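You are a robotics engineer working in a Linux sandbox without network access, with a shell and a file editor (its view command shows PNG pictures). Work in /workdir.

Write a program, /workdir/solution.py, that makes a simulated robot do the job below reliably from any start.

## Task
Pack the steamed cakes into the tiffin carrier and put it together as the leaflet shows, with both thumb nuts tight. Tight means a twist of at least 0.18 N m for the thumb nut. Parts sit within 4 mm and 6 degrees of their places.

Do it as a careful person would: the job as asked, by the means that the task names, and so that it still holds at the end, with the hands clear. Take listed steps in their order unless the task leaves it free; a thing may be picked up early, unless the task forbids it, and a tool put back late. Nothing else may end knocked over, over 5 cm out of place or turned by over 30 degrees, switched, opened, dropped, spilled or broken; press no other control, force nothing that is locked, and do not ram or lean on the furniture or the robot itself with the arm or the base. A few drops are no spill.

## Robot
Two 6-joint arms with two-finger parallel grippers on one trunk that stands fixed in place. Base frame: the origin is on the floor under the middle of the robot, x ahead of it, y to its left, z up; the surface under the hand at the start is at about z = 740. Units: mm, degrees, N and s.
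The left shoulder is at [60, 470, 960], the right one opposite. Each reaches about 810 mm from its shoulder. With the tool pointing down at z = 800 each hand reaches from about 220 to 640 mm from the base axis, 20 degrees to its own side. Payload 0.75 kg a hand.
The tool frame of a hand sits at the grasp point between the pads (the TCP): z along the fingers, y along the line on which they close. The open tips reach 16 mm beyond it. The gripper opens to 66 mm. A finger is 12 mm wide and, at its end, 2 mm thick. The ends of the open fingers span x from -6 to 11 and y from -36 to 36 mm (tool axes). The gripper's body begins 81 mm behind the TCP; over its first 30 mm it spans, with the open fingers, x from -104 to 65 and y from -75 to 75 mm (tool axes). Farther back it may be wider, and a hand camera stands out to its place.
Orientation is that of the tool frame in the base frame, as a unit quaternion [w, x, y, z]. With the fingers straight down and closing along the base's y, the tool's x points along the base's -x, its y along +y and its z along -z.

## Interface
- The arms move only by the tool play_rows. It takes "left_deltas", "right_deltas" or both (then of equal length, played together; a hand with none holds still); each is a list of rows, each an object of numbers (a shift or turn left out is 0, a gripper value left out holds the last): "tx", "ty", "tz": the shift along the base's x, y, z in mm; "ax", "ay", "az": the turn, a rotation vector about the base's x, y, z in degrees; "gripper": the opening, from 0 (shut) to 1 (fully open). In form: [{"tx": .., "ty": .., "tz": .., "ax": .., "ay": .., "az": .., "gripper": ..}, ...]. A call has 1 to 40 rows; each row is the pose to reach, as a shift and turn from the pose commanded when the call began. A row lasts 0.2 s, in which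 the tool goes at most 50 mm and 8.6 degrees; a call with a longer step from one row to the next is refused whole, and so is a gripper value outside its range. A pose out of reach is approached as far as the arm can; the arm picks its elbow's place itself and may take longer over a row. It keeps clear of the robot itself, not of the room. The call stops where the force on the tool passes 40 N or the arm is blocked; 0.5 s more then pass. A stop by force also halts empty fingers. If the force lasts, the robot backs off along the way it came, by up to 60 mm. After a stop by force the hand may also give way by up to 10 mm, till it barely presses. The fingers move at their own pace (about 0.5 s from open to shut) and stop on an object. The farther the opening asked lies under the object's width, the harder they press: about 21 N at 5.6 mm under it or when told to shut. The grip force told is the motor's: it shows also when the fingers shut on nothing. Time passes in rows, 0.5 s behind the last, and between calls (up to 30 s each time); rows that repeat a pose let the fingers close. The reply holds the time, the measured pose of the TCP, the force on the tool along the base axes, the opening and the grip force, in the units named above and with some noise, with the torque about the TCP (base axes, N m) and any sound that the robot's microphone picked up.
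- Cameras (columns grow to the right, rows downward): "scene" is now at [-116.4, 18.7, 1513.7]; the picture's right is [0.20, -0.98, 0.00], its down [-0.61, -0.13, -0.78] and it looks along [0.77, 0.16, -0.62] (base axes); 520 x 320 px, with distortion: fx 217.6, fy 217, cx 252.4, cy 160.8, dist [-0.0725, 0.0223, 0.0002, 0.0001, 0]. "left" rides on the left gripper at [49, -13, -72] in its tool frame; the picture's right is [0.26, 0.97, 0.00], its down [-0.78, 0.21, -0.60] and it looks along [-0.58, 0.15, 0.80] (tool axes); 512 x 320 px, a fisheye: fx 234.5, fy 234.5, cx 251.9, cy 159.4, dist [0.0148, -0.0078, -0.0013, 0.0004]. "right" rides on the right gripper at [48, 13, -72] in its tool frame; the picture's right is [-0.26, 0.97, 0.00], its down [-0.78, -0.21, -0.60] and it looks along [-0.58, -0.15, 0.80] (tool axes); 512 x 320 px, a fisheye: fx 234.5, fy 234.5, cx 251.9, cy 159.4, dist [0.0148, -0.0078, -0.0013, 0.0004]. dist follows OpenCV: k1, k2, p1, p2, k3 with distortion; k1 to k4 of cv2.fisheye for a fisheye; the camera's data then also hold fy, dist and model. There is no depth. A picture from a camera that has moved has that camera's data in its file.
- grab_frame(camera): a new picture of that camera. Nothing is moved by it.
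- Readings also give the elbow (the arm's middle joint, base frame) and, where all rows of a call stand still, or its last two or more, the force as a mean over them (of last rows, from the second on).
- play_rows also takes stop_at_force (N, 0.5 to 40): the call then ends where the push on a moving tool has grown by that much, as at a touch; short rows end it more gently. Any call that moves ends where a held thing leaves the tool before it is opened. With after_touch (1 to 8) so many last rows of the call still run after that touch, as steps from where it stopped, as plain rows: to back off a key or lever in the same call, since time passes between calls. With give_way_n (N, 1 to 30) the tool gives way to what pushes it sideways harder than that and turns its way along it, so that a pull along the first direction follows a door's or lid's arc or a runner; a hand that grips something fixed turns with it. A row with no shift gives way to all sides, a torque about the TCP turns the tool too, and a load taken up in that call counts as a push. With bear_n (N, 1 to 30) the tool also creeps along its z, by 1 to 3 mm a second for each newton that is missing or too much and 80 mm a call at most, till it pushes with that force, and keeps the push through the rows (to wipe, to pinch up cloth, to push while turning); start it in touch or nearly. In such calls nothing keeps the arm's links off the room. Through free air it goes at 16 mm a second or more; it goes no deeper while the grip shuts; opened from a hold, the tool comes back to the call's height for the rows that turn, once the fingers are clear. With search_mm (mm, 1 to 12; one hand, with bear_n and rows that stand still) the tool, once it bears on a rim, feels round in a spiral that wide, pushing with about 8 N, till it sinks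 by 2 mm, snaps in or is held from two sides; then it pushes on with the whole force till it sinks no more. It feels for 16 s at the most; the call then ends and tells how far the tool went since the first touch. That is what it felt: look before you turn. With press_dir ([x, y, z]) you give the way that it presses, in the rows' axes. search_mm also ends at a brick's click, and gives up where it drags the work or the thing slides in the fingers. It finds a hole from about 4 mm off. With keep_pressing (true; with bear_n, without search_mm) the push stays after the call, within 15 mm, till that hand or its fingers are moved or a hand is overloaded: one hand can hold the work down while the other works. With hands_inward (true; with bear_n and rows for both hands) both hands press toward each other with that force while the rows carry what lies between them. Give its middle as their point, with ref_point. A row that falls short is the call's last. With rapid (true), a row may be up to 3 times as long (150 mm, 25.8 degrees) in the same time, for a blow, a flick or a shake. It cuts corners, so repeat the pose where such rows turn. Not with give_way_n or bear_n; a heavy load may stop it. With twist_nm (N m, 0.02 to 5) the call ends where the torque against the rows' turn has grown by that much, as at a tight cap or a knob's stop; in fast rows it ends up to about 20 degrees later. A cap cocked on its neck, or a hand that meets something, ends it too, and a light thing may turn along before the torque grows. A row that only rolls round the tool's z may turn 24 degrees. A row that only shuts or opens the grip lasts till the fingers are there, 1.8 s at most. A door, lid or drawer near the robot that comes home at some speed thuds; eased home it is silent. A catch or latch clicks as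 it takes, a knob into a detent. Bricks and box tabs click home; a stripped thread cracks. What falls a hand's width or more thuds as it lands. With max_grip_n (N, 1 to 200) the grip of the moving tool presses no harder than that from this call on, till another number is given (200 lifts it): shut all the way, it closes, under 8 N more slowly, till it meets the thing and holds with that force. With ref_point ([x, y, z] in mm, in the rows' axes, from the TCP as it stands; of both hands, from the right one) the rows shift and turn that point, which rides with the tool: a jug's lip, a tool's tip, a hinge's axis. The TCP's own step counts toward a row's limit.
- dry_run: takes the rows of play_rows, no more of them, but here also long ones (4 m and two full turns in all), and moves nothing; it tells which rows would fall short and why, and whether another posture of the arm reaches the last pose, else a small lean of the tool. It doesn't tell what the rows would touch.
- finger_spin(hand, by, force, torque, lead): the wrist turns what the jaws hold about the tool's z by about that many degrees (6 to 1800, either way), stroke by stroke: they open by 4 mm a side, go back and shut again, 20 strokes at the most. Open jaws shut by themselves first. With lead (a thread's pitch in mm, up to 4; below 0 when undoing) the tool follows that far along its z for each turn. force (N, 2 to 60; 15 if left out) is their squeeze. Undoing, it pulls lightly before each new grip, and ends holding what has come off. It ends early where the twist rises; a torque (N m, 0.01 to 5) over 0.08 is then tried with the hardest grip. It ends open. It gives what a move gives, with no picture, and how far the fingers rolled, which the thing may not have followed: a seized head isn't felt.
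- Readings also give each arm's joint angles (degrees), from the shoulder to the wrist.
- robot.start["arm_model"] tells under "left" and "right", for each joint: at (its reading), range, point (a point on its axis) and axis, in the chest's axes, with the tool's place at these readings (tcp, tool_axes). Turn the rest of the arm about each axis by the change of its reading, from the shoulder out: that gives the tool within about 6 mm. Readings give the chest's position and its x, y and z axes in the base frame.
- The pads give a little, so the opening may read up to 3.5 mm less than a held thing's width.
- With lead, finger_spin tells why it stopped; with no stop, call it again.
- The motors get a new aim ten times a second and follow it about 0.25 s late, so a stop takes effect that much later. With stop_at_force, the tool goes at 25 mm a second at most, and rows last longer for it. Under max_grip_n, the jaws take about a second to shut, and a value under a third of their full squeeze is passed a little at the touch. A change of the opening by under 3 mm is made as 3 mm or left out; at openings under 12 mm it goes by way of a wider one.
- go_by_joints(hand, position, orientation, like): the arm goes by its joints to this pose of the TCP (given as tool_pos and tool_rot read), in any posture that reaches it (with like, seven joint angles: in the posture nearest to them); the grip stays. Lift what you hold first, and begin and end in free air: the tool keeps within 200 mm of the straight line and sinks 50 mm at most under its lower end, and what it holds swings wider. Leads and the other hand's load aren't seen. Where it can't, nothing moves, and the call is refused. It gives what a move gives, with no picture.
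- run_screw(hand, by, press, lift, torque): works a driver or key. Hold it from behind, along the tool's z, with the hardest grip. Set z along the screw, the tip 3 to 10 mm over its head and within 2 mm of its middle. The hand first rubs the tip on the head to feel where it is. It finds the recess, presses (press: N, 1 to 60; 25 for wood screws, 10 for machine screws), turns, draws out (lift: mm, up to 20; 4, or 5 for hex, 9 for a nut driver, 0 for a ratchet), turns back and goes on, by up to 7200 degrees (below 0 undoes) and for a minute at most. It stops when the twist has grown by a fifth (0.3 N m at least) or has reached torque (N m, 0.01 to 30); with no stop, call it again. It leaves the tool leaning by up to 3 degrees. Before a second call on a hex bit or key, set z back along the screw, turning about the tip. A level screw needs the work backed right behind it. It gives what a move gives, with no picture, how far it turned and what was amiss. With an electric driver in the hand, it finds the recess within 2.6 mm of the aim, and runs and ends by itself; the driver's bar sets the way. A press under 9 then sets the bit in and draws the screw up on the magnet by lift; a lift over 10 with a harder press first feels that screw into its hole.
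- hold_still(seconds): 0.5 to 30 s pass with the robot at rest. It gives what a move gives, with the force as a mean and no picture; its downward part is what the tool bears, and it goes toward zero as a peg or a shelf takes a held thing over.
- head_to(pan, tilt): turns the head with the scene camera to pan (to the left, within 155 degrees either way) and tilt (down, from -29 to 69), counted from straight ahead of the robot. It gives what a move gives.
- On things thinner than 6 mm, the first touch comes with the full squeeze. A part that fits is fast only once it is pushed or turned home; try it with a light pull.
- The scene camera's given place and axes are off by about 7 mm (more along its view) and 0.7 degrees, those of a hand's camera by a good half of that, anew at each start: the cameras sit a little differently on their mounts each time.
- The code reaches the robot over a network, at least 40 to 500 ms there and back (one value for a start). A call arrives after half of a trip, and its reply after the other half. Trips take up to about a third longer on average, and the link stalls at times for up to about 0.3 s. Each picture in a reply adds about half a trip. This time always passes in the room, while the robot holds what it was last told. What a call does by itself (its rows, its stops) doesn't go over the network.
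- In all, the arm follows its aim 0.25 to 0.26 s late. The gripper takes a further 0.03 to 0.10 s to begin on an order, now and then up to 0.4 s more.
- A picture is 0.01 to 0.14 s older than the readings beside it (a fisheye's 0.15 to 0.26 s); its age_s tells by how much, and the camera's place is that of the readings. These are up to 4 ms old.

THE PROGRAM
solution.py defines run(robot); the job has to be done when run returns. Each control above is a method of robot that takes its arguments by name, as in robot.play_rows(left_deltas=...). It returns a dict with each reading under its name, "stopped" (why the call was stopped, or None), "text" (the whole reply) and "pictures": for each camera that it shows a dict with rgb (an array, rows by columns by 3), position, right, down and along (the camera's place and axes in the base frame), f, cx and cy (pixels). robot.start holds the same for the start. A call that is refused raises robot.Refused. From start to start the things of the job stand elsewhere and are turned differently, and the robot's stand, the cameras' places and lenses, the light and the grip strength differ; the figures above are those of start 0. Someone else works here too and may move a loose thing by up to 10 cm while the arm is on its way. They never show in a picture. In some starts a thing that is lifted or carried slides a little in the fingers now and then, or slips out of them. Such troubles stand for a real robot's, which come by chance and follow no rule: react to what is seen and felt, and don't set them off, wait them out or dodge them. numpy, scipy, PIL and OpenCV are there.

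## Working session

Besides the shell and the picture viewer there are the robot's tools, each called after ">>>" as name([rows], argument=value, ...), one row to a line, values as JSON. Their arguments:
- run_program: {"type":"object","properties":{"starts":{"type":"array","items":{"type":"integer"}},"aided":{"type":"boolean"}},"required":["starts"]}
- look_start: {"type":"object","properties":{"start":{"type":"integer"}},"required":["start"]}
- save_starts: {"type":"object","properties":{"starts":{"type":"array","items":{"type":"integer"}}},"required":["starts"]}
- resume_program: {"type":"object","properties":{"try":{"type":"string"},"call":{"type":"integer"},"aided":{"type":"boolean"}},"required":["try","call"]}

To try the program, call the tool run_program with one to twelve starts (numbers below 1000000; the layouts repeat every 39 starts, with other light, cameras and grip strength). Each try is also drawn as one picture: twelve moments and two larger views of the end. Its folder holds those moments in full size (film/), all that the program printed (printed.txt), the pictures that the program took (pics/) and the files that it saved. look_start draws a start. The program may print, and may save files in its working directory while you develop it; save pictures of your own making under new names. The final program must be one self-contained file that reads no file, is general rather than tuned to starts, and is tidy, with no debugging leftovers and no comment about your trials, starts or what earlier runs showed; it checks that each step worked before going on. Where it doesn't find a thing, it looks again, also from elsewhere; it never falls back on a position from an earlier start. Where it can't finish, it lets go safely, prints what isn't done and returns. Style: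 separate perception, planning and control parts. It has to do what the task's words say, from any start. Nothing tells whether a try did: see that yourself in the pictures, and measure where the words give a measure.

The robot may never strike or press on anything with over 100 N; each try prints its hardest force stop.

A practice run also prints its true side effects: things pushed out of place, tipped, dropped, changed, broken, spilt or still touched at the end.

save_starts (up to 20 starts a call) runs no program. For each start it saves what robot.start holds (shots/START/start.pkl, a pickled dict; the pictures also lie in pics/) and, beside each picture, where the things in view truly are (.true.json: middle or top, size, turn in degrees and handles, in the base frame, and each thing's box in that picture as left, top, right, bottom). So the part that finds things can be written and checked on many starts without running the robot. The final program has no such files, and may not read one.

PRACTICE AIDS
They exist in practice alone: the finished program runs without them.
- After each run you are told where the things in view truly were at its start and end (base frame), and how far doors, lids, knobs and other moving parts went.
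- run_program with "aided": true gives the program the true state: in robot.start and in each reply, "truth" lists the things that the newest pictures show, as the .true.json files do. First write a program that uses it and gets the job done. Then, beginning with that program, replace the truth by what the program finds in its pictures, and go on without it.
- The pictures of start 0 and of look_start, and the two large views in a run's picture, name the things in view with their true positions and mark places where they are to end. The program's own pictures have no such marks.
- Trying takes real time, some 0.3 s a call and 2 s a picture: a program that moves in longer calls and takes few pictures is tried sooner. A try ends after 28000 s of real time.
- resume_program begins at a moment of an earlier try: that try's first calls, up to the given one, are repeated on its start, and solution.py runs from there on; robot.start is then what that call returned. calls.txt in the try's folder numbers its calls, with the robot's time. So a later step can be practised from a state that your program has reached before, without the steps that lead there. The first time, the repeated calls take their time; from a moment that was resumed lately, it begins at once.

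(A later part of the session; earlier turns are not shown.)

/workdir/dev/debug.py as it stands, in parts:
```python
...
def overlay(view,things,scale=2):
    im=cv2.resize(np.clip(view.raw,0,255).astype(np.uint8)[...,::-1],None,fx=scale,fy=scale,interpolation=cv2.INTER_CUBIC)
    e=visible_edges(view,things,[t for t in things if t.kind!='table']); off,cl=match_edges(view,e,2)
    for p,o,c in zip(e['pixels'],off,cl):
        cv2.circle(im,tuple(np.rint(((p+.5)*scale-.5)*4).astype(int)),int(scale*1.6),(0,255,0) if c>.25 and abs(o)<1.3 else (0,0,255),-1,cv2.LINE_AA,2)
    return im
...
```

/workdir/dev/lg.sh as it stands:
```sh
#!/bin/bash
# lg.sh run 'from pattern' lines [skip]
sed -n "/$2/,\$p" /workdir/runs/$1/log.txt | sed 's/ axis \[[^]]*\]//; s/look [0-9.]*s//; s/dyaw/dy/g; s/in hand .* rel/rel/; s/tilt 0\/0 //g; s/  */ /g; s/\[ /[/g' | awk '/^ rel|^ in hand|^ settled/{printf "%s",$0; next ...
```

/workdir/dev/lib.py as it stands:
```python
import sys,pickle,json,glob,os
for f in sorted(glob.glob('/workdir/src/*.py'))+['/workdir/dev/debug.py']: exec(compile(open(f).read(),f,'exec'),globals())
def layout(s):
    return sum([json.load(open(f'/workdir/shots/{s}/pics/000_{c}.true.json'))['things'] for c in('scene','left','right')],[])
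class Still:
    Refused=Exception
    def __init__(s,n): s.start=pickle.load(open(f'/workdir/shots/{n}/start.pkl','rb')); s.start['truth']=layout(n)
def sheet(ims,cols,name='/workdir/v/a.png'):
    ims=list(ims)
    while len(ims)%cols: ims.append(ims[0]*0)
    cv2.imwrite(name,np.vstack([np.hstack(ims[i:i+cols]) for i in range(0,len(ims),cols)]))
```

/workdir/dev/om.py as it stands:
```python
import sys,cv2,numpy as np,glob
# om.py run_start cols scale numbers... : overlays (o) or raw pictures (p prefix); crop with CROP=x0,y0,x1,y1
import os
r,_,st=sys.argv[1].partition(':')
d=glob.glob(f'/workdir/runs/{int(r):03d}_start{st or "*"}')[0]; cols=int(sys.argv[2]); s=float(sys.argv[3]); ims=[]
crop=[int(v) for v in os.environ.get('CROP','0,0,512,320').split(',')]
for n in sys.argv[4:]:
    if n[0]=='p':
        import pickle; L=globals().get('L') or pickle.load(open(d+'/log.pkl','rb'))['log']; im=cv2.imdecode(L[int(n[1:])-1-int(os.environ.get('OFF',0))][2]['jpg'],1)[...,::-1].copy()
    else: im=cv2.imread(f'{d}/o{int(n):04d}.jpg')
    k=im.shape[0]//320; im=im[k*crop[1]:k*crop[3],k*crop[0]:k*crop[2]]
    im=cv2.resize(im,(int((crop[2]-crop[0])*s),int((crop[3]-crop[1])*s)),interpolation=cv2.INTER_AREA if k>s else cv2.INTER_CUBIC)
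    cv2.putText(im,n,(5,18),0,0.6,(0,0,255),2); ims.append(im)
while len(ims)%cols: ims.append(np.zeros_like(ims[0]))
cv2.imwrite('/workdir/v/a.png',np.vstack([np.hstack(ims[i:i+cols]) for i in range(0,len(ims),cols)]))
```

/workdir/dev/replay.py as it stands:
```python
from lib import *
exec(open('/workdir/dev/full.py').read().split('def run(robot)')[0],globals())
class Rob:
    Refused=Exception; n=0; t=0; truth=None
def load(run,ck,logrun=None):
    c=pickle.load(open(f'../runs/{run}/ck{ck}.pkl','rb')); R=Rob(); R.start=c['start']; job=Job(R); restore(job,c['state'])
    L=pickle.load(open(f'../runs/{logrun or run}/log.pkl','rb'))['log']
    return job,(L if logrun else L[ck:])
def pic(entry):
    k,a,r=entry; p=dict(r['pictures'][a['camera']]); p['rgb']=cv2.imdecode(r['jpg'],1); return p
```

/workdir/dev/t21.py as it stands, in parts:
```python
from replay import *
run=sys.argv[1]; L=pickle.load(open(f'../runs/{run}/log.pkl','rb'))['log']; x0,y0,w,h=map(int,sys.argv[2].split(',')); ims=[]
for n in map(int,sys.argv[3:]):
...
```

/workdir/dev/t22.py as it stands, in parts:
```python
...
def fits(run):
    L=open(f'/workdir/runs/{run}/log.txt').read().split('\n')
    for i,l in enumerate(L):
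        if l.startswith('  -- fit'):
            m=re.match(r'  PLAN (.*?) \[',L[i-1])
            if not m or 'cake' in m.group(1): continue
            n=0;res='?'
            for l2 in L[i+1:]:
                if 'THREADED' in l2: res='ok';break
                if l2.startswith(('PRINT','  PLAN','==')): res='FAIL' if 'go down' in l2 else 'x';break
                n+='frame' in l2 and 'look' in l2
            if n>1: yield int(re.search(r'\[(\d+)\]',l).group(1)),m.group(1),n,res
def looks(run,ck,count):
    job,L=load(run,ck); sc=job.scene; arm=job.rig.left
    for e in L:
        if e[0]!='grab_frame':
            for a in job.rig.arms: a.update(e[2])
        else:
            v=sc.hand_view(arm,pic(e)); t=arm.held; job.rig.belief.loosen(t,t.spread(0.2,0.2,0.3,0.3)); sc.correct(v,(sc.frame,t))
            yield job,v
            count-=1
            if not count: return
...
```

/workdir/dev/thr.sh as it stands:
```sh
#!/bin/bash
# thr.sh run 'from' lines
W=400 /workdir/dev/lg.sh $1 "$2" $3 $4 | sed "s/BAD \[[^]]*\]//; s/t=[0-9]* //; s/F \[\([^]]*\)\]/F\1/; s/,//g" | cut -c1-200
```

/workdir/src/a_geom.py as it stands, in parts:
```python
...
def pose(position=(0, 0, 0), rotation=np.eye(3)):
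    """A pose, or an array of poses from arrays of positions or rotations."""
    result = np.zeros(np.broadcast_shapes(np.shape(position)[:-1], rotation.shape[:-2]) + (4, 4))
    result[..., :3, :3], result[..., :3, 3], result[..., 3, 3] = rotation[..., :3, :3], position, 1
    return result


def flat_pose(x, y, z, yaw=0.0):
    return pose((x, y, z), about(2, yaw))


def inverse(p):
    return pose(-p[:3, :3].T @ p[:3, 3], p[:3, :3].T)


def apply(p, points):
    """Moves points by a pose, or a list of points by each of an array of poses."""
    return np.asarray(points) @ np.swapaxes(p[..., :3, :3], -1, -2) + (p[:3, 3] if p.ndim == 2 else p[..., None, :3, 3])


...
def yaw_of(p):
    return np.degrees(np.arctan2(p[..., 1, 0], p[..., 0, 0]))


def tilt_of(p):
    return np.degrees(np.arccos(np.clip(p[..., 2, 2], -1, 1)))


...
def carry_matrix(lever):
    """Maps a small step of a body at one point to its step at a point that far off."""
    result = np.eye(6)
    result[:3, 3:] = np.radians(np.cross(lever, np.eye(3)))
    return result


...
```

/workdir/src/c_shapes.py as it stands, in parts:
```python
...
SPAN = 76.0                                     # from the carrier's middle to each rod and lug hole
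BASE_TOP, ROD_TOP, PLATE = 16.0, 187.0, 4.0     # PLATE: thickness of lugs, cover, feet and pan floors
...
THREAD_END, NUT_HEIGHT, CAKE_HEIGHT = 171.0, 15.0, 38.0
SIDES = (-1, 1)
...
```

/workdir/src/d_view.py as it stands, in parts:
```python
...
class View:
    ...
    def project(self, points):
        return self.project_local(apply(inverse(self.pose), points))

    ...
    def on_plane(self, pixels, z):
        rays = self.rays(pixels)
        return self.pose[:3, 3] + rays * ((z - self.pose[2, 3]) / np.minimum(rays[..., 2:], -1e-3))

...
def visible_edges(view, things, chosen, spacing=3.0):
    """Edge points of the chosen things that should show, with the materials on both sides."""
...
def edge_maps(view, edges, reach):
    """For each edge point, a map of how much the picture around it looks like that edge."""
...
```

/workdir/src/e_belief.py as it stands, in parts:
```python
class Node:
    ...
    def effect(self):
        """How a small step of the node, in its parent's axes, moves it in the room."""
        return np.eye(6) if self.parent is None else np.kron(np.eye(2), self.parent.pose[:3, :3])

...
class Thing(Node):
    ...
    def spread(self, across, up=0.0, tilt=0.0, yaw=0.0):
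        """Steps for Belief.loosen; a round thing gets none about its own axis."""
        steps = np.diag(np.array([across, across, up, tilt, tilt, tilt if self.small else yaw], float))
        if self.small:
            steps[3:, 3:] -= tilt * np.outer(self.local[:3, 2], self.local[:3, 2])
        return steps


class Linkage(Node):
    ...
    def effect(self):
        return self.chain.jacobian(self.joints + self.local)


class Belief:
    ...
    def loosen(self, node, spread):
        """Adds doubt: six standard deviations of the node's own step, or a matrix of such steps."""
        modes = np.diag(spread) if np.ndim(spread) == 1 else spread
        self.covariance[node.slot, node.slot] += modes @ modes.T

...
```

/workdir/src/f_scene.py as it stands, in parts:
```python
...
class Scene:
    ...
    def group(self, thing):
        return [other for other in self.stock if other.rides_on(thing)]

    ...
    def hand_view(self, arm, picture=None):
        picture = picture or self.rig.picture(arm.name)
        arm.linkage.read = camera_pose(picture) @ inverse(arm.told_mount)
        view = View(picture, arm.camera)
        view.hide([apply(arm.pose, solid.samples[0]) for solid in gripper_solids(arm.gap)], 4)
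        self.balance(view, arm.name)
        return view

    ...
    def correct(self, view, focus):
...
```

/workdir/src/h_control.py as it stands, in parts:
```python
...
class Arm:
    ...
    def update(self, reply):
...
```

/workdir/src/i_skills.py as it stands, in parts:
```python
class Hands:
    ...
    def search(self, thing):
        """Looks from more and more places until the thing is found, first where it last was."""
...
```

View /workdir/v/a.png

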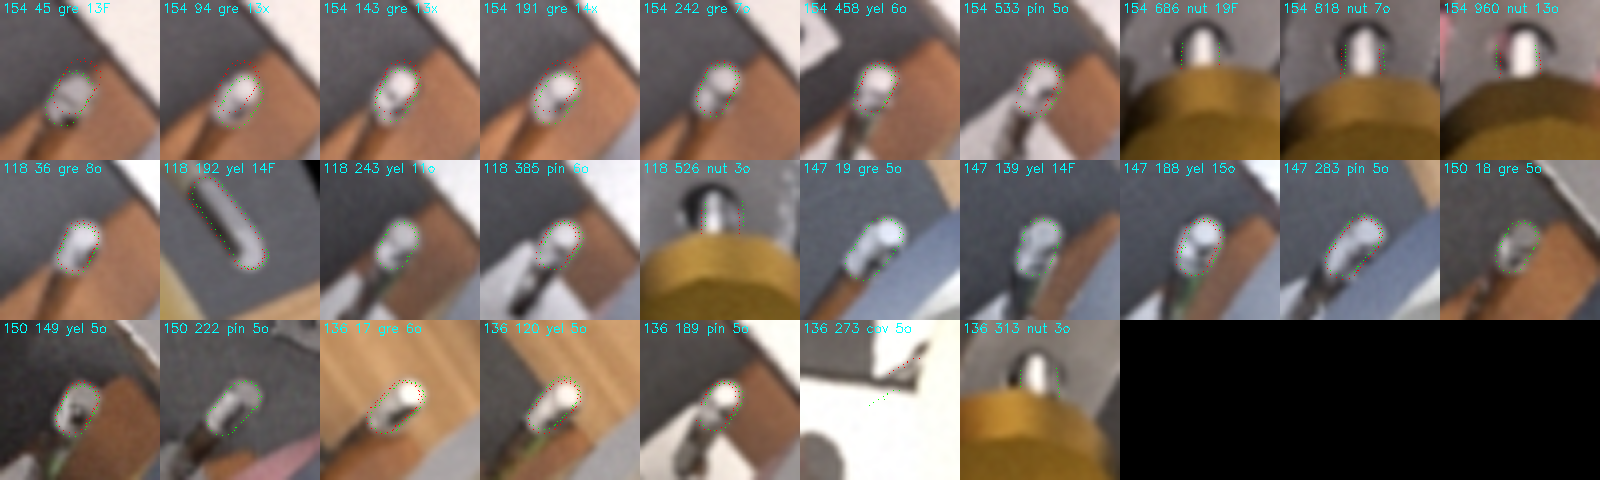

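```bash
cd /workdir; dev/thr.sh 025_start147 'fit \[139' 42 | cut -c1-170; echo ....; dev/thr.sh 025_start147 'fit \[374' 30 | cut -c1-170
```

```text
 -- fit [139]
 [141] frame 82 0.91 true[4 0 0] dy 0; yellow pan 609 0.86 true[3 -2 0] dy -1;  rel [-0.9 4.7 202.4] yaw 0.2 tilt 0.3 F1.7 -0.5 -1.4
 [143] frame 110 0.95 true[4 0 0] dy -0; yellow pan 608 0.87 true[4 0 0] dy -0;  rel [1.2 1.3 151.2] yaw 0.1 tilt 0.4 F-1.2 0.6 -1.4 settled [-1.9 0. -1.3 0.1 0.3 0.2]
 [147] frame 109 0.94 true[4 0 0] dy -0; yellow pan 605 0.86 true[4 -1 1] dy -0;  rel [0.4 1. 133.7] yaw 0.3 tilt 0.3 F-1.8 1.9 -2.3
 [149] frame 117 0.91 true[4 0 0] dy -0; yellow pan 621 0.85 true[3 0 0] tilt 3/3 dy -0;  rel [0.8 3.4 124.9] yaw 0.1 tilt 2.6 F-3.6 0.6 3.6
 [151] frame 117 0.89 true[3 0 0] dy -0; yellow pan 648 0.88 true[3 -1 0] tilt 4/4 dy -0;  rel [1. 4.7 125.1] yaw 0.2 tilt 4.1 F-2.3 -0.2 4.9
 [153] frame 96 0.96 true[3 0 0] dy -0; yellow pan 616 0.86 true[3 0 1] tilt 4/4 dy -0;  rel [-2. 2.7 129.6] yaw 0.3 tilt 3.7 F-2.2 1.2 -2.9 settled [-0.2 -0.3 0.6 -0. 0.
 [157] frame 143 0.93 true[3 1 0] dy -0; yellow pan 625 0.87 true[3 0 0] tilt 3/3 dy -0;  rel [1.1 3.7 125. ] yaw 0.3 tilt 2.9 F-3.1 0.9 4.2
 [159] frame 143 0.95 true[3 0 0] dy -0; yellow pan 630 0.86 true[3 0 0] tilt 2/2 dy -0;  rel [1.2 3.4 124.8] yaw 0.3 tilt 2.3 F-8.0 3.0 2.7
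 [161] frame 129 0.95 true[3 1 0] dy -1; yellow pan 632 0.75 true[3 0 1] tilt 2/2 dy -0;  rel [0.1 2.1 129.6] yaw 0.1 tilt 1.8 F-1.7 -0.6 -5.0 settled [0.3 -0.8 -0.1 0. 0
 [164] frame 153 0.88 true[2 0 -1] dy -1; yellow pan 624 0.87 true[2 0 0] tilt 1/1 dy -0;  rel [0.4 3.6 125.3] yaw 0.3 tilt 1.3 F-1.6 -1.1 6.7
 [166] frame 156 0.92 true[2 0 0] dy -1; yellow pan 638 0.86 true[3 0 0] tilt 2/2 dy -0;  rel [0.3 3.7 124.9] yaw 0.4 tilt 2.3 F-3.7 1.1 4.4
 [168] frame 146 0.95 true[2 0 0] dy -1; yellow pan 644 0.88 true[2 -1 0] tilt 2/2 dy -0;  rel [-0.7 2.7 131.2] yaw 0.3 tilt 1.7 F-0.2 -0.5 -2.0 settled [-0.1 -0.2 0.5 0.
 [171] frame 166 0.86 true[1 0 -1] dy -1; yellow pan 646 0.86 true[3 0 0] tilt 2/2 dy -0;  rel [-0.1 4.4 125.5] yaw 0.6 tilt 2.0 F-2.3 -0.9 4.5
 [173] frame 163 0.93 true[2 0 0] dy -1; yellow pan 664 0.83 true[3 0 0] tilt 2/2 dy -0;  rel [-1.1 3.1 123.1] yaw 0.4 tilt 2.2 F-4.5 -0.5 2.2
PRINT Trying again: the yellow pan does not go down the rods.
 PLAN yellow pan [505.4 252.6 872. ] yaw -90.4 tilt 2.1 left held -> park [529.4 464.5 749. ] yaw -60.0 tilt 0.0 cost 7.5 lean 21>19 (0.2s)
 [177] yellow pan 669 0.88 true[4 0 1] tilt 1/1 dy -1;  in hand [-11.4 60.3 40.3] gap 2.6 settled [0.1 0. 0.1 0. 0. 0. ]
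 [182] yellow pan 711 0.89 true[4 0 0] dy -0; 
 PLAN yellow pan [530.8 464.2 749. ] yaw -60.2 tilt 0.0 left pick -> seat [503.4 251.8 815. ] yaw 89.2 tilt 0.0 cost 2.9 lean 30>30 (0.2s)
 [184] yellow pan 724 0.92 true[4 0 0] dy -0;  settled [-1.3 -0.8 1. -0.1 -0.2 -0.1]
 TAKE yellow pan True gap 3.0
 [188] yellow pan 606 0.92 true[5 -1 0] tilt 1/1 dy -1;  in hand [-19.5 60.9 37.2] gap 3.0
 PLAN yellow pan [528. 467.4 777.2] yaw -58.7 tilt 0.7 left held -> seat [503.4 251.3 815. ] yaw -90.8 tilt 0.0 cost 1.6 lean 30>30 (0.0s)
 -- fit [188]
 [190] frame 93 0.95 true[3 -1 0] dy -1; yellow pan 604 0.88 true[4 -1 0] dy 0;  rel [-0.1 -0.8 204. ] yaw -0.1 tilt 0.0 F0.5 0.8 -0.8
 [192] frame 114 0.93 true[3 0 0] dy -1; yellow pan 606 0.87 true[4 -1 0] dy -1;  rel [0.7 2.4 149.3] yaw 0.1 tilt 0.3 F-0.8 0.6 -1.6 settled [-0. -0.2 -0.1 -0. 0.1 0.1]
 [196] frame 111 0.94 true[3 0 0] dy -1; yellow pan 604 0.85 true[3 0 0] dy 0;  rel [-1. 1.2 132.4] yaw -0.1 tilt 0.3 F1.1 -1.4 -0.9
 [198] frame 124 0.85 true[3 0 0] dy -1; yellow pan 622 0.85 true[3 0 1] tilt 5/5 dy -0;  rel [-3.3 4.9 121.8] yaw 0.4 tilt 4.6 F-2.3 2.2 3.2
 [200] frame 141 0.74 true[3 0 0] dy -1; yellow pan 664 0.81 true[3 0 1] tilt 7/8 dy -1;  rel [-5.4 4.8 114.9] yaw 1.2 tilt 7.4 F-1.9 2.4 -3.0
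 [202] frame 98 0.96 true[3 0 0] dy -1; yellow pan 664 0.82 true[3 0 1] tilt 7/8 dy -1;  rel [-5.4 4.4 125.1] yaw 1.0 tilt 7.4 F1.5 -2.8 -2.5 settled [-0.8 0.4 0.1 0.1 0.
 [206] frame 178 0.88 true[2 0 0] dy -1; yellow pan 683 0.81 true[3 0 1] tilt 5/5 dy -0;  rel [-2.6 5.8 122.6] yaw 0.4 tilt 5.2 F-1.5 0.6 2.0
 [208] frame 173 0.75 true[3 0 0] dy -1; yellow pan 707 0.79 true[3 1 1] tilt 8/8 dy -0;  rel [-3.5 6. 117.1] yaw 0.4 tilt 7.6 F-0.2 -0.3 -2.3
 [210] frame 153 0.76 true[2 0 0] dy -1; yellow pan 703 0.79 true[3 0 1] tilt 8/8 dy -0;  rel [-4.3 7. 129.3] yaw 0.3 tilt 7.7 F3.2 -1.8 -1.9 settled [0.2 -0. 1.1 0.1 -0.
 [213] frame 158 0.72 true[3 0 0] dy -1; yellow pan 681 0.78 true[3 0 1] tilt 5/6 dy -0;  rel [-2.4 5.7 123.2] yaw 0.4 tilt 5.0 F2.4 -1.7 4.9
 [215] frame 129 0.73 true[3 0 0] dy -1; yellow pan 652 0.70 true[4 0 1] tilt 8/9 dy -0;  rel [-4.1 6.8 116.8] yaw 0.1 tilt 8.5 F2.5 -1.9 -1.7
 [217] frame 98 0.94 true[3 0 0] dy -1; yellow pan 660 0.74 true[3 0 0] tilt 9/9 dy -0;  rel [-4.2 7.8 130.6] yaw 0.2 tilt 8.9 F1.8 -1.7 -2.2 settled [0.3 -0.3 1.8 0.2 -0
 [220] frame 132 0.78 true[3 0 0] dy -1; yellow pan 642 0.77 true[3 0 1] tilt 5/6 dy -0;  rel [-1.3 5.8 123.7] yaw 0.3 tilt 5.3 F3.2 -1.3 5.9
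 [222] frame 86 0.65 true[3 0 0] dy -1; yellow pan 621 0.74 true[3 0 1] tilt 5/5 dy 0;  rel [-2.7 3.2 116.6] yaw 0.8 tilt 4.5 F-4.4 1.1 -4.4
 [224] frame 119 0.80 true[2 0 0] dy -1; yellow pan 598 0.78 true[3 -1 1] tilt 1/0 dy 0;  rel [1.7 0.3 68.6] yaw -0.2 tilt 0.6 F-5.6 1.4 0.5
 THREADED settled [-0.8 -0.7 0.5 -0.2 0.1 0.1]
 [227] frame 123 0.63 true[2 0 0] dy -1; yellow pan 682 0.87 true[3 0 0] dy 0; 
....
 -- fit [374]
 [377] frame 82 0.98 true[4 -1 0] dy -1; handle 194 0.64 true[4 -1 0] tilt 0/1 dy -1;  rel [-1.3 1.3 208.3] yaw 180.0 tilt 0.5 F2.1 -0.9 0.4
 [379] frame 91 1.00 true[4 -1 0] dy -1; handle 194 0.61 true[4 -1 1] tilt 0/1 dy -1;  rel [0.1 2. 192.6] yaw 179.9 tilt 0.1 F3.6 -1.0 0.1 settled [-0.7 0.8 1.1 0.1 -0.1 
 [383] frame 116 0.91 true[4 -1 0] dy -1; handle 186 0.58 true[5 -1 0] tilt 1/0 dy -1;  rel [0.4 0.2 177.6] yaw -180.0 tilt 0.6 F-3.3 0.4 -1.4
 [385] frame 134 0.93 true[4 -1 0] dy -0; handle 187 0.56 true[5 -1 0] tilt 0/1 dy -0;  rel [1.2 0.9 170.4] yaw -180.0 tilt 0.1 F8.0 -2.5 2.1
 THREADED settled [-1.5 0.8 0.1 0.1 0.2 -0. ]
 [388] frame 170 0.93 true[4 -1 0] dy -0; handle 282 0.80 true[5 -1 4] tilt 1/0 dy -0; 
PRINT Trying again: the handle does not sit right.
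 PLAN handle [506.6 249.4 922.8] yaw 89.5 tilt 1.5 left pick -> seat [505.7 250.9 919. ] yaw 89.6 tilt 0.0 cost 0.8 lean 23>22 (0.0s)
 [390] handle 294 0.84 true[5 -1 4] tilt 2/0 dy -0;  settled [-0.7 -0.5 1.5 0. -0.1 -0.1]
 TAKE handle True gap 17.0
 [394] handle 200 0.75 true[5 0 4] tilt 2/1 dy -0;  in hand [-18.8 -0. 56.8] gap 17.0
 PLAN handle [505.5 250.3 951. ] yaw 89.8 tilt 2.0 left held -> seat [505.7 250.8 919. ] yaw 89.6 tilt 0.0 cost 0.2 lean 24>22 (0.0s)
 -- fit [394]
 [396] frame 83 0.99 true[4 -1 0] dy -0; handle 184 0.74 true[4 -1 4] tilt 0/2 dy 0;  rel [-0.3 -0.4 205.6] yaw 179.6 tilt 0.4 F-2.9 1.0 -1.4
 [398] frame 88 1.00 true[4 -1 0] dy -0; handle 204 0.75 true[4 -1 3] tilt 0/2 dy -0;  rel [1.4 1. 194.2] yaw -179.9 tilt 0.3 F5.3 -0.6 0.6 settled [-0.8 -0. -0.5 0.2 0.1
 [402] frame 115 0.97 true[4 -1 0] dy -0; handle 211 0.76 true[3 0 4] tilt 1/3 dy -0;  rel [-0.9 0.4 178.8] yaw -179.7 tilt 1.1 F0.4 -0.1 -1.2
 [404] frame 126 0.93 true[4 -1 0] dy -0; handle 165 0.81 true[5 -1 3] tilt 2/1 dy -0;  rel [0.9 1.3 173.4] yaw -179.8 tilt 1.8 F1.4 0.5 5.8
 [406] frame 122 0.94 true[4 -1 0] dy -0; handle 152 0.78 true[4 0 3] tilt 1/0 dy -0;  rel [1.1 1.2 173.4] yaw 179.9 tilt 1.3 F1.3 -0.6 4.9
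 [408] frame 110 0.92 true[4 -2 0] dy -0; handle 153 0.78 true[4 0 3] tilt 1/0 dy -0;  rel [1.1 1.4 181.9] yaw 179.9 tilt 1.3 F-0.9 1.3 -0.2 settled [0.6 -0.5 -0.5 -0.1 0
 [411] frame 120 0.96 true[4 -2 0] dy -0; handle 136 0.76 true[4 0 3] tilt 1/1 dy -0;  rel [1.2 1.8 173.3] yaw 179.9 tilt 1.3 F4.7 -0.1 4.5
 [413] frame 127 0.94 true[4 -2 0] dy -0; handle 154 0.76 true[3 -1 4] tilt 2/1 dy -1;  rel [0.6 1. 173.9] yaw 179.7 tilt 1.6 F-3.7 1.9 -0.5
 [415] frame 113 0.96 true[4 -2 0] dy -0; handle 156 0.74 true[4 0 4] tilt 1/1 dy -1;  rel [0.5 1.2 181.6] yaw 179.7 tilt 1.4 F3.1 -1.0 -0.2 settled [-1.1 0.2 2. 0.1 -0. 
 [419] frame 128 0.97 true[4 -1 0] dy -0; handle 139 0.73 true[4 0 3] tilt 1/0 dy -0;  rel [1.7 2. 173.6] yaw -180.0 tilt 1.3 F3.9 0.6 7.2
 [421] frame 128 0.97 true[4 -1 0] dy -0; handle 137 0.70 true[4 -1 3] tilt 1/1 dy -0;  rel [2. 1.7 173.5] yaw 179.8 tilt 1.3 F5.1 -1.0 7.4
 [423] frame 114 0.96 true[4 -1 0] dy -0; handle 142 0.73 true[4 -1 3] tilt 1/1 dy -0;  rel [2. 1.8 182. ] yaw 179.9 tilt 1.1 F4.6 -1.6 1.7 settled [0.5 0.1 -0.7 0.1 -0.1
 [427] frame 124 0.97 true[3 -1 0] dy -0; handle 129 0.70 true[4 -1 3] tilt 1/1 dy -0;  rel [2.2 1.6 173.6] yaw -180.0 tilt 1.4 F4.6 -1.2 6.4
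 [429] frame 119 0.99 true[3 0 0] dy -0; handle 123 0.71 true[4 -1 3] tilt 2/1 dy 0;  rel [2.3 1.1 173.7] yaw -179.7 tilt 1.6 F1.6 -1.4 1.9
PRINT Trying again: the handle does not go down the rods.
 PLAN handle [506.5 249.2 922.7] yaw 90.1 tilt 1.4 left held -> park [390.2 454.3 749. ] yaw 30.0 tilt 0.0 cost 5.8 lean 16>15 (0.2s)
```

```bash
cd /workdir; cat > dev/t23.py <<'E'
import re,glob,sys,numpy as np
rows=[]
for f in sorted(sum((glob.glob(f'/workdir/runs/{p}*/log.txt') for p in sys.argv[1:]),[])):
    L=open(f).read().split('\n')
    for i,l in enumerate(L):
        if l.startswith('  -- fit'):
            m=re.match(r'  PLAN (.*?) \[',L[i-1])
            if not m or 'pan' not in m.group(1): continue
            looks=[]
            for l2 in L[i+1:]:
                if 'THREADED' in l2 or l2.startswith(('PRINT','  PLAN','==')): break
                m2=re.search(r'in hand \[(.*?)\].*rel \[(.*?)\] yaw (\S+) tilt (\S+)',l2)
                if m2:
                    h=np.array(m2.group(1).split(),float); p=np.array(m2.group(2).split(),float); yaw=float(m2.group(3))
                    if abs(yaw)>90: p[:2]*=-1
                    looks.append((*p,(yaw+90)%180-90,float(m2.group(4)),h[1]))
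            if len(looks)>3 and looks[0][5]>0: rows.append((f.split('/')[-2][:3]+f.split('/')[-2][9:],m.group(1)[0],looks[1:4]))
for r,k,ls in sorted(rows,key=lambda r:(r[2][1][2]>138,r[2][2][2]>120.5,r[2][1][1])):
    print(r,k,' | '.join(f'{x:4.1f} {y:4.1f} {z:5.1f} y{yaw:4.1f} t{t:3.1f}' for x,y,z,yaw,t,_ in ls))
E
python3 dev/t23.py 021 025
```

```text
02122 g  0.4 -1.5 147.5 y-0.1 t0.2 | -0.5 -1.4 130.9 y 0.0 t0.1 | -0.8 -1.2 112.8 y 0.2 t0.2
02127 y  1.3 -1.1 149.1 y 0.3 t0.6 |  0.5 -1.3 132.6 y 0.1 t0.4 |  0.4 -0.5 117.5 y-0.2 t0.3
025122 g  2.6  1.1 147.2 y-0.2 t0.7 |  0.6 -1.3 131.3 y 0.0 t0.2 |  0.7 -0.9 114.8 y-0.1 t0.4
025135 y -1.1 -0.6 148.1 y 0.3 t0.2 |  0.6 -1.3 132.0 y-0.1 t0.2 |  0.9 -1.2 116.2 y 0.0 t0.3
025150 y -0.6 -0.4 148.2 y 0.3 t0.2 | -0.0 -1.3 132.2 y 0.1 t0.3 | -0.9 -0.5 116.5 y 0.0 t0.3
0211 y  0.9  1.6 149.8 y 0.0 t0.2 | -0.2 -1.2 132.4 y 0.1 t0.4 | -0.8 -0.7 116.7 y 0.0 t0.3
025122 y  0.9 -1.2 148.3 y-0.1 t0.2 |  0.9 -1.2 131.2 y-0.1 t0.3 | -0.7  0.5 115.2 y 0.0 t3.4
025150 g -1.0  1.2 150.5 y 0.1 t0.4 | -0.3 -1.2 129.7 y 0.1 t0.1 |  1.3  0.5 113.3 y 0.4 t0.1
025133 y  0.9 -1.4 148.1 y 0.7 t0.4 | -0.0 -0.9 132.2 y 0.5 t0.2 |  0.1 -0.7 117.9 y 0.3 t0.1
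025135 p  0.5 -0.3 148.2 y-0.2 t0.3 | -0.8 -0.9 132.1 y 0.2 t0.2 | -0.6 -0.6 117.3 y 0.1 t0.4
02119 y  1.0 -0.1 150.0 y 0.4 t0.2 |  2.2 -0.8 131.6 y 0.2 t0.4 | -0.4  0.7 116.4 y 0.1 t3.3
02127 p  2.3  1.3 148.1 y-0.4 t0.3 |  0.9 -0.7 130.6 y 0.1 t0.2 |  0.9  0.3 117.3 y 0.0 t0.5
025136 y -1.2  1.1 150.3 y 0.7 t0.3 |  0.1 -0.7 132.5 y 0.1 t0.4 |  0.5 -1.2 116.6 y-0.2 t0.4
02114 g -1.0 -1.6 147.3 y 0.3 t0.2 | -1.5 -0.6 132.3 y 0.2 t0.1 | -1.1 -0.6 116.4 y 0.1 t0.1
02127 g  0.4  0.3 150.3 y 0.1 t0.4 |  0.9 -0.6 132.7 y 0.1 t0.4 | -0.3 -1.1 117.0 y-0.2 t0.2
025125 y -0.0 -0.6 148.9 y 0.1 t0.2 | -0.6 -0.6 131.8 y 0.1 t0.2 | -1.5  1.9 116.7 y 0.4 t3.0
02114 p  0.9 -0.1 147.0 y 0.4 t0.1 |  1.1 -0.5 130.7 y 0.2 t0.3 |  0.7 -0.4 116.6 y 0.1 t0.4
025139 y  0.5 -0.7 149.3 y-0.2 t0.3 | -0.7 -0.5 133.6 y-0.2 t0.4 | -0.7 -0.4 118.1 y-0.2 t0.5
02134 g -1.0 -0.3 148.1 y 0.0 t0.3 | -0.5 -0.2 132.4 y 0.1 t0.4 | -0.5 -0.8 116.2 y-0.1 t0.7
0215 g -1.1 -1.2 147.2 y 0.1 t0.3 | -1.3 -0.2 130.6 y 0.4 t0.1 | -0.7 -0.2 113.4 y 0.3 t0.2
025139 p -0.1  1.1 147.7 y-0.1 t0.2 | -0.3 -0.1 131.8 y-0.3 t0.3 |  0.4  0.3 117.2 y 0.1 t0.4
0215 y -1.4  0.8 148.3 y 0.4 t0.1 | -0.6 -0.0 132.3 y 0.2 t0.2 | -0.2  0.1 116.5 y 0.0 t0.3
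025125 p  1.0  1.7 149.3 y 0.0 t0.5 |  1.3  0.1 132.9 y 0.0 t0.2 |  0.2  1.0 116.5 y-0.5 t0.5
0211 p  2.3  0.8 147.9 y 0.1 t0.1 | -0.7  0.2 132.5 y 0.3 t0.2 | -0.4 -0.1 117.0 y-0.4 t0.2
02119 p -1.3  3.2 148.0 y 0.2 t0.3 | -0.5  0.2 131.5 y 0.3 t0.1 | -1.5 -0.6 116.8 y 0.1 t0.5
025147 g  0.8  2.1 148.8 y-0.1 t0.4 | -1.5  0.2 132.1 y 0.2 t0.2 | -0.9  0.4 115.2 y 0.2 t0.2
025136 p -0.5  0.3 147.8 y 0.3 t0.3 | -0.9  0.4 131.2 y 0.0 t0.4 | -0.6  0.3 116.5 y 0.1 t0.2
02122 p -1.3 -2.1 149.2 y 0.2 t0.1 |  0.2  0.5 134.5 y 0.2 t0.3 |  0.4 -0.7 117.7 y 0.2 t0.3
025154 p  0.3 -0.2 148.5 y 0.7 t0.0 |  1.1  0.5 132.2 y 0.2 t0.1 |  0.8  0.5 116.5 y 0.1 t0.4
025122 p -1.4  0.6 147.5 y-0.1 t0.2 | -1.7  0.7 131.4 y-0.2 t0.5 | -1.8  0.3 117.0 y-0.2 t0.6
0215 p  2.3  1.2 148.6 y 0.4 t0.3 |  0.5  0.8 131.3 y 0.1 t0.1 |  0.7  1.0 117.1 y 0.2 t0.4
025142 g -0.7  1.0 148.0 y-0.1 t0.4 | -0.4  0.9 129.9 y 0.1 t0.1 | -0.3  0.3 116.8 y-0.1 t0.2
02119 g -0.3 -0.4 148.6 y 0.4 t0.3 |  1.1  1.0 132.5 y 0.1 t0.3 | -0.1  0.2 117.2 y 0.4 t0.6
025150 p  2.6  1.3 147.9 y 0.2 t0.3 | -0.1  1.8 131.3 y-0.1 t0.5 |  0.0  0.8 116.3 y 0.2 t0.5
025147 p -0.0  1.0 148.9 y 0.2 t0.1 | -1.6  2.0 131.3 y 0.5 t1.6 | -0.5  1.5 117.5 y 0.0 t0.5
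02114 p  2.2  1.0 146.2 y 0.4 t0.1 |  0.0 -1.4 132.8 y 0.2 t0.2 | -2.2 -2.5 122.4 y 0.2 t2.9
025135 g  0.7 -0.1 154.2 y-0.2 t1.0 |  0.0 -1.0 136.7 y 0.1 t0.5 | -1.3 -1.5 132.1 y-0.1 t0.3
025139 g -0.1  2.0 147.2 y-0.2 t0.4 | -1.1 -0.8 133.6 y 0.0 t0.3 | -0.4  1.4 124.4 y 0.2 t2.2
02119 g  1.1 -1.7 147.9 y 0.4 t0.1 | -1.0 -0.6 133.0 y 0.4 t0.1 | -1.6 -2.4 124.7 y 0.0 t1.1
025118 p -1.9  0.2 148.2 y 0.1 t0.1 | -0.6 -0.2 132.0 y 0.1 t0.3 |  0.4 -3.9 121.2 y 0.0 t4.0
025118 y  0.2  0.5 148.6 y 0.1 t0.0 | -0.9  0.2 132.7 y 0.1 t0.1 |  1.9  2.6 121.9 y 0.1 t2.8
025133 g -1.0 -1.1 145.7 y 0.3 t0.6 |  1.3  0.5 134.1 y 0.2 t0.4 |  2.0  3.3 124.6 y 0.2 t2.6
025118 p -0.4  0.1 148.1 y 0.0 t0.6 |  1.1  0.7 131.3 y-0.4 t0.3 | -1.1  4.3 121.6 y-0.1 t4.6
025118 y  1.8 -0.5 151.2 y-0.3 t0.4 |  0.4  0.9 133.2 y 0.0 t0.3 | -1.6  3.2 122.4 y-0.3 t4.0
025154 y  0.5  1.5 148.3 y 0.5 t0.2 |  1.5  0.9 136.2 y 0.2 t1.1 | -1.1 -0.7 130.4 y 0.5 t1.2
025147 y  1.2  1.3 151.2 y 0.1 t0.4 |  0.4  1.0 133.7 y 0.3 t0.3 |  0.8  3.4 124.9 y 0.1 t2.6
025118 g  0.0  1.3 149.8 y 0.2 t0.3 | -0.2  1.1 131.4 y 0.0 t0.1 |  2.1  2.0 122.0 y 0.7 t3.0
0211 g  0.1  1.3 149.6 y 0.3 t0.2 |  2.0  1.2 132.9 y 0.0 t0.7 |  1.4  3.8 126.0 y-0.1 t3.3
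025147 y  0.7  2.4 149.3 y 0.1 t0.3 | -1.0  1.2 132.4 y-0.1 t0.3 | -3.3  4.9 121.8 y 0.4 t4.6
0211 y -0.2  0.0 149.6 y 0.4 t0.1 |  0.6  1.4 131.6 y-0.1 t0.2 |  0.6  4.8 125.1 y-0.1 t4.2
02119 p -2.2  0.8 148.1 y 0.4 t0.1 | -2.9 -6.1 142.3 y 0.7 t4.6 | -1.5 -3.6 148.5 y 0.6 t3.2
025136 g -0.3 -2.0 147.7 y 0.2 t0.2 | -2.0 -4.3 138.6 y 1.2 t3.4 |  4.6  0.3 124.3 y 0.8 t5.5
025133 p -1.3  1.2 148.5 y 0.3 t0.5 | -2.1 -3.0 140.5 y 0.2 t2.1 |  0.7  1.3 129.9 y 0.4 t1.3
02114 y -0.4  0.7 149.2 y 0.4 t0.1 |  1.6  4.2 138.3 y 0.9 t2.6 |  0.1  4.1 147.6 y 0.6 t0.9
025154 g  0.5  1.0 147.5 y 0.2 t0.1 |  0.6  5.5 141.4 y 0.6 t2.2 | -0.3  2.4 141.2 y 0.5 t1.8
025151 g  2.1  2.3 148.4 y 0.0 t0.4 |  1.5  5.8 141.2 y 0.4 t2.1 |  3.2  4.2 138.1 y 1.2 t3.0
025154 g  0.0  1.7 147.6 y 0.2 t0.1 |  1.1  6.2 141.2 y 0.8 t3.3 | -1.9 -1.2 129.8 y 0.0 t2.1
025154 g  0.2  0.7 147.1 y 0.3 t0.2 | -0.3  6.5 143.0 y 0.7 t2.2 |  1.0  4.3 142.7 y 0.4 t1.7
025154 g -2.3  1.3 150.7 y 0.6 t0.2 |  1.7  7.1 141.5 y 1.0 t4.2 |  1.5  1.5 139.1 y 0.6 t1.5
025154 g -1.6  1.9 146.6 y 0.3 t0.2 | -0.1  7.3 142.4 y 1.2 t4.0 |  0.5  3.9 141.5 y 0.3 t1.2
```

```bash
cd /workdir/dev; python3 om.py 025:147 2 1.5 385 388 390 404
```

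```text
(no output)
```

View /workdir/v/a.png

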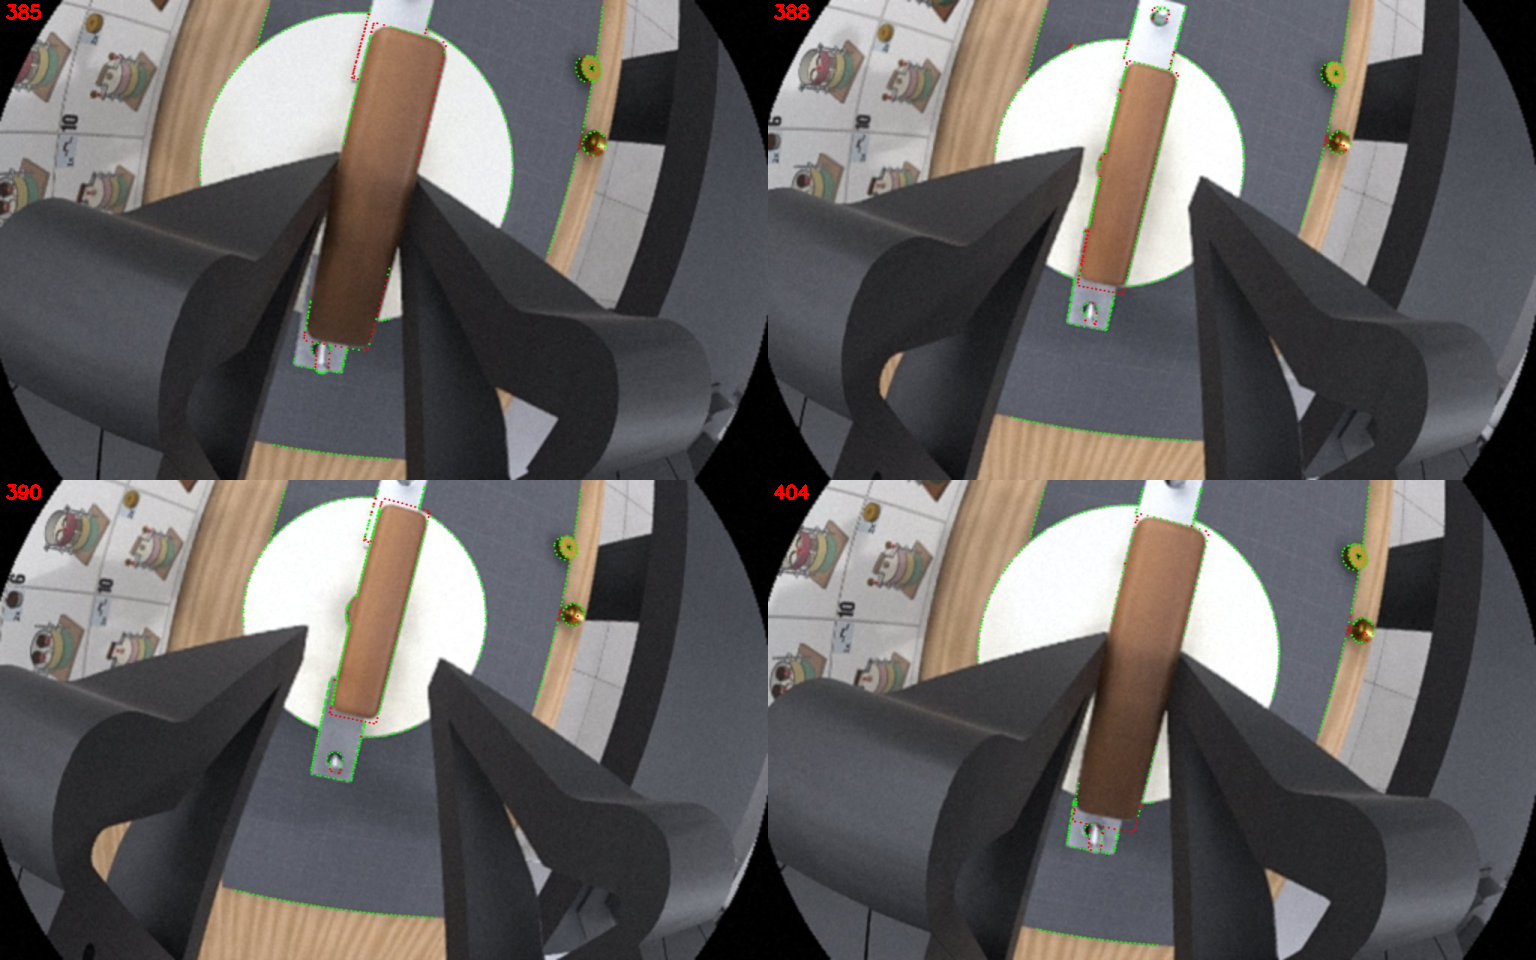

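```bash
cd /workdir/dev; python3 - <<'E'
import json,glob,collections
S=collections.defaultdict(collections.Counter)
for f in glob.glob('/workdir/shots/*/pics/000_scene.true.json'):
    for t in json.load(open(f))['things']:
        if t.get('tilt',0)<3: S[t['name']][tuple(t['size'])]+=1
for k,v in S.items(): print(k,v.most_common(4))
E
cat > t24.py <<'E'
from t22 import *
def tiperr(sc,v):
    fr=sc.frame; e=visible_edges(v,sc.things,[fr],1.0); out=[]
    for s in SIDES:
        k=(e['local'][:,2]>=THREAD_END-0.1)&(e['local'][:,0]*s>0)
        if k.sum()<25: continue
        ee={a:b[k] for a,b in e.items()}; m=cv2.GaussianBlur(edge_maps(v,ee,12).mean(0),(0,0),0.6); m=cv2.resize(m,None,fx=5,fy=5,interpolation=cv2.INTER_CUBIC); y,x=(np.array(np.unravel_index(m.argmax(),m.shape))-2)/5
        tip=apply(fr.pose,[s*SPAN,0,ROD_TOP-4]); p=v.project(tip); out.append((apply(inverse(fr.pose),v.on_plane(p+[x-12,y-12],tip[2]))-[s*SPAN,0,ROD_TOP-4])[:2])
    return out
for run in sys.argv[1:]:
    for ck,kind,n,res in fits(run):
        if 'pan' not in kind: continue
        out=[]
        for deg in (0,0.5,1.0):
            job,L=load(run,ck); sc=job.scene; arm=job.rig.left; b=job.rig.belief
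            for e in L:
                if e[0]=='grab_frame': break
                for a in job.rig.arms: a.update(e[2])
            v=sc.hand_view(arm,pic(e)); t=arm.held; b.loosen(t,t.spread(0.2,0.2,0.3,0.3))
            b.loosen(arm.hand,arm.hand.effect().T@carry_matrix(arm.pose[:3,3]-sc.frame.place)[:,3:5]*deg)
            sc.correct(v,(sc.frame,t)); rel=inverse(sc.frame.pose)@t.pose
            out.append(f'{tiperr(sc,v)} rel {rel[:2,3]} t{tilt_of(rel):.1f}'.replace('array',''))
        print(run[9:],ck,kind[0],n,res,*out,sep=' | ',flush=True)
E
OMP_NUM_THREADS=1 python3 t24.py 025_start154 025_start147 025_start150 025_start136 025_start151
```

```text
154 | 45 | g | 13 | FAIL | [([ 1.1, -2.2])] rel [ 0.6 -2. ] t1.0 | [([ 0.2, -0.3])] rel [-0.4  0.2] t1.6 | [([ 0.4, -0.1])] rel [-0.5  0.4] t1.6
154 | 94 | g | 13 | x | [([ 2.1, -1.3])] rel [ 1.3 -2.2] t0.2 | [([ 1.6, -0.9])] rel [ 0.7 -1.8] t0.4 | [([ 1.5, -0.8])] rel [ 0.5 -1.5] t0.4
154 | 143 | g | 13 | x | [([ 1. , -1.3])] rel [ 2.3 -1.3] t0.0 | [([ 1.1, -1.3])] rel [ 2.3 -1.6] t0.1 | [([ 1.1, -1.4])] rel [ 2.3 -1.6] t0.1
154 | 191 | g | 14 | x | [([ 1.2, -1.3])] rel [-0.9 -1.5] t0.2 | [([ 1.3, -1.4])] rel [-0.9 -2. ] t0.3 | [([ 1.4, -1.7])] rel [-0.9 -2.2] t0.3
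154 | 242 | g | 7 | ok | [([ 0.5, -0.3])] rel [ 3.9 -2.5] t0.3 | [([ 0.4, -0.2])] rel [ 3.7 -2.3] t0.3 | [([ 0.4, -0.2])] rel [ 3.7 -2.2] t0.3
154 | 405 | y | 15 | FAIL | [] rel [3.6 1.2] t0.2 | [] rel [3.2 1.1] t0.1 | [] rel [3.1 1.2] t0.1
154 | 458 | y | 6 | ok | [([ 0.5, -0.9])] rel [0.8 2.9] t0.3 | [([ 0.6, -1. ])] rel [1.  2.4] t0.4 | [([ 0. , -0.4])] rel [0.5 3.3] t0.2
154 | 533 | p | 5 | ok | [([0.5, 0.1])] rel [1.8 1.1] t0.2 | [([-0.3,  0.1])] rel [1.1 1.1] t0.5 | [([0.4, 0. ])] rel [1.2 1.2] t0.5
147 | 19 | g | 5 | ok | [([-0.2,  0.4])] rel [-0.4 -2.2] t0.6 | [([-0.2,  0.5])] rel [-0.7 -1.9] t0.8 | [([-0.3,  0.4])] rel [-0.8 -1.8] t0.8
147 | 139 | y | 14 | FAIL | [([0.2, 0.1])] rel [-0.9  4.7] t0.3 | [([0.4, 0.1])] rel [-0.7  4.5] t0.3 | [([0.4, 0.1])] rel [-0.7  4.5] t0.3
147 | 188 | y | 15 | ok | [([0.1, 0.4])] rel [-0.1 -0.8] t0.0 | [([0.4, 0.1])] rel [ 0.  -0.9] t0.0 | [([0.4, 0.1])] rel [-0.  -0.9] t0.0
147 | 283 | p | 5 | ok | [([-0.3,  0.4])] rel [-0.9 -1.5] t0.4 | [([-0.3,  0.4])] rel [-0.9 -1.6] t0.4 | [([-0.3,  0.4])] rel [-0.9 -1.6] t0.3
150 | 18 | g | 5 | ok | [([0.2, 0.2])] rel [ 2.5 -4.3] t0.4 | [([-0. ,  0.2])] rel [ 2.2 -4.3] t0.5 | [([-0. ,  0.2])] rel [ 2.2 -4.3] t0.5
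150 | 149 | y | 5 | ok | [([ 0.3, -0.6])] rel [ 2.1 -0. ] t0.2 | [([ 0.2, -0.5])] rel [ 1.8 -0. ] t0.2 | [([ 0.2, -0.5])] rel [ 1.8 -0.1] t0.3
150 | 222 | p | 5 | ok | [([-0. , -0.1])] rel [-1.2  2. ] t7.6 | [([-0.3, -0. ])] rel [-1.4  2. ] t7.5 | [([-0.3, -0. ])] rel [-1.4  2. ] t7.5
136 | 17 | g | 6 | ok | [([-0. ,  0.5])] rel [ 0.2 -1.6] t0.2 | [([-0.1,  0.5])] rel [-0.  -1.6] t0.1 | [([-0.1,  0.5])] rel [-0.  -1.5] t0.1
136 | 120 | y | 5 | ok | [([-0.4, -0.3])] rel [-1.2  0.2] t1.0 | [([-0.4, -0.1])] rel [-1.3  0.6] t1.1 | [([-0.4, -0.1])] rel [-1.2  0.6] t1.1
136 | 189 | p | 5 | ok | [([0.4, 0.9])] rel [-0.2 -0.2] t0.2 | [([0.4, 0.9])] rel [-0.2 -0.2] t0.2 | [([0.4, 0.9])] rel [-0.2 -0.2] t0.2
151 | 17 | g | 12 | ok | [([-0.2,  0.3])] rel [0.2 0.3] t0.2 | [([-0.1,  0.3])] rel [0.2 0.3] t0.2 | [([-0. ,  0.4])] rel [0.2 0.3] t0.2
151 | 179 | y | 4 | x | [([9.6, 1.3])] rel [0.1 1.1] t0.5 | [([9.6, 1.2])] rel [0.2 0.6] t0.4 | [([9.5, 1. ])] rel [0.3 0.1] t0.4Traceback (most recent call last):
  File "<stdin>", line 5, in <module>
KeyError: 'size'
```

```bash
cd /workdir/dev; python3 - <<'E'
import json,glob,collections
S=collections.defaultdict(collections.Counter)
for f in glob.glob('/workdir/shots/*/pics/000_scene.true.json'):
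    for t in json.load(open(f))['things']:
        if 'handle' in t['name']: last=t
        k=[k for k in t if 'size' in k]
        if t.get('tilt',0)<3 and k: S[t['name']][tuple(t[k[0]])]+=1
print(last)
for k,v in S.items(): print(k,v.most_common(4))
E
cat > t25.py <<'E'
# handle edges while it is seated (state at the first nut's checkpoint): residuals by the grip's edges
from replay import *
import re, lib as _l; _l.DRAW=False
def case(run):
    T=open(f'/workdir/runs/{run}/log.txt').read()
    m=re.search(r'== screw a thumb nut on \[(\d+)\]',T)
    if not m: return
    ck=int(m.group(1)); job,_=load(run,ck); L=pickle.load(open(f'../runs/{run}/log.pkl','rb'))['log']
    sc=job.scene; v=sc.hand_view(job.rig.left,pic(L[ck-1])); h=[t for t in sc.things if t.kind=='handle'][0]
    z=h.local[2,3]-170; h.local=flat_pose(*h.local[:2,3],170,yaw_of(h.local))
    im=overlay(v,sc.things,4); p=v.project(apply(h.pose,[0,0,50]))*4
    im=cv2.getRectSubPix(im,(260,900),(float(p[0]),float(p[1]))); cv2.putText(im,f'{run[9:]} {z:.1f}',(2,22),0,.7,(255,255,0),2)
    return im
sheet([im for im in map(case,sys.argv[1:]) if im is not None],6)
E
OMP_NUM_THREADS=1 python3 t25.py 025_start154 025_start147 025_start150 025_start136 025_start125 025_start133
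```

```text
{'name': 'carrying handle', 'centre': [487.0, 185.0, 778.0], 'size': [174.0, 22.0, 58.0], 'yaw': -90.0, 'tilt': 0, 'foot_top_z': [749.0, 807.0], 'box': [233, 191, 279, 211]}
tiffin frame [((190.0, 135.0, 187.0), 79)]
green tiffin pan [((174.0, 126.0, 50.0), 79)]
green steamed cake [((42.0, 42.0, 38.0), 144)]
yellow tiffin pan [((174.0, 126.0, 50.0), 79)]
brown steamed cake [((42.0, 42.0, 38.0), 138)]
pink tiffin pan [((174.0, 126.0, 50.0), 79)]
pink steamed cake [((42.0, 42.0, 38.0), 126)]
tiffin cover [((174.0, 127.0, 22.0), 79)]
carrying handle [((174.0, 22.0, 58.0), 79)]
thumb nut [((26.0, 26.0, 15.0), 137)]
black work board [((840.0, 320.0, 9.0), 75)]
leaflet [((420.0, 193.0, 265.0), 3)]
```

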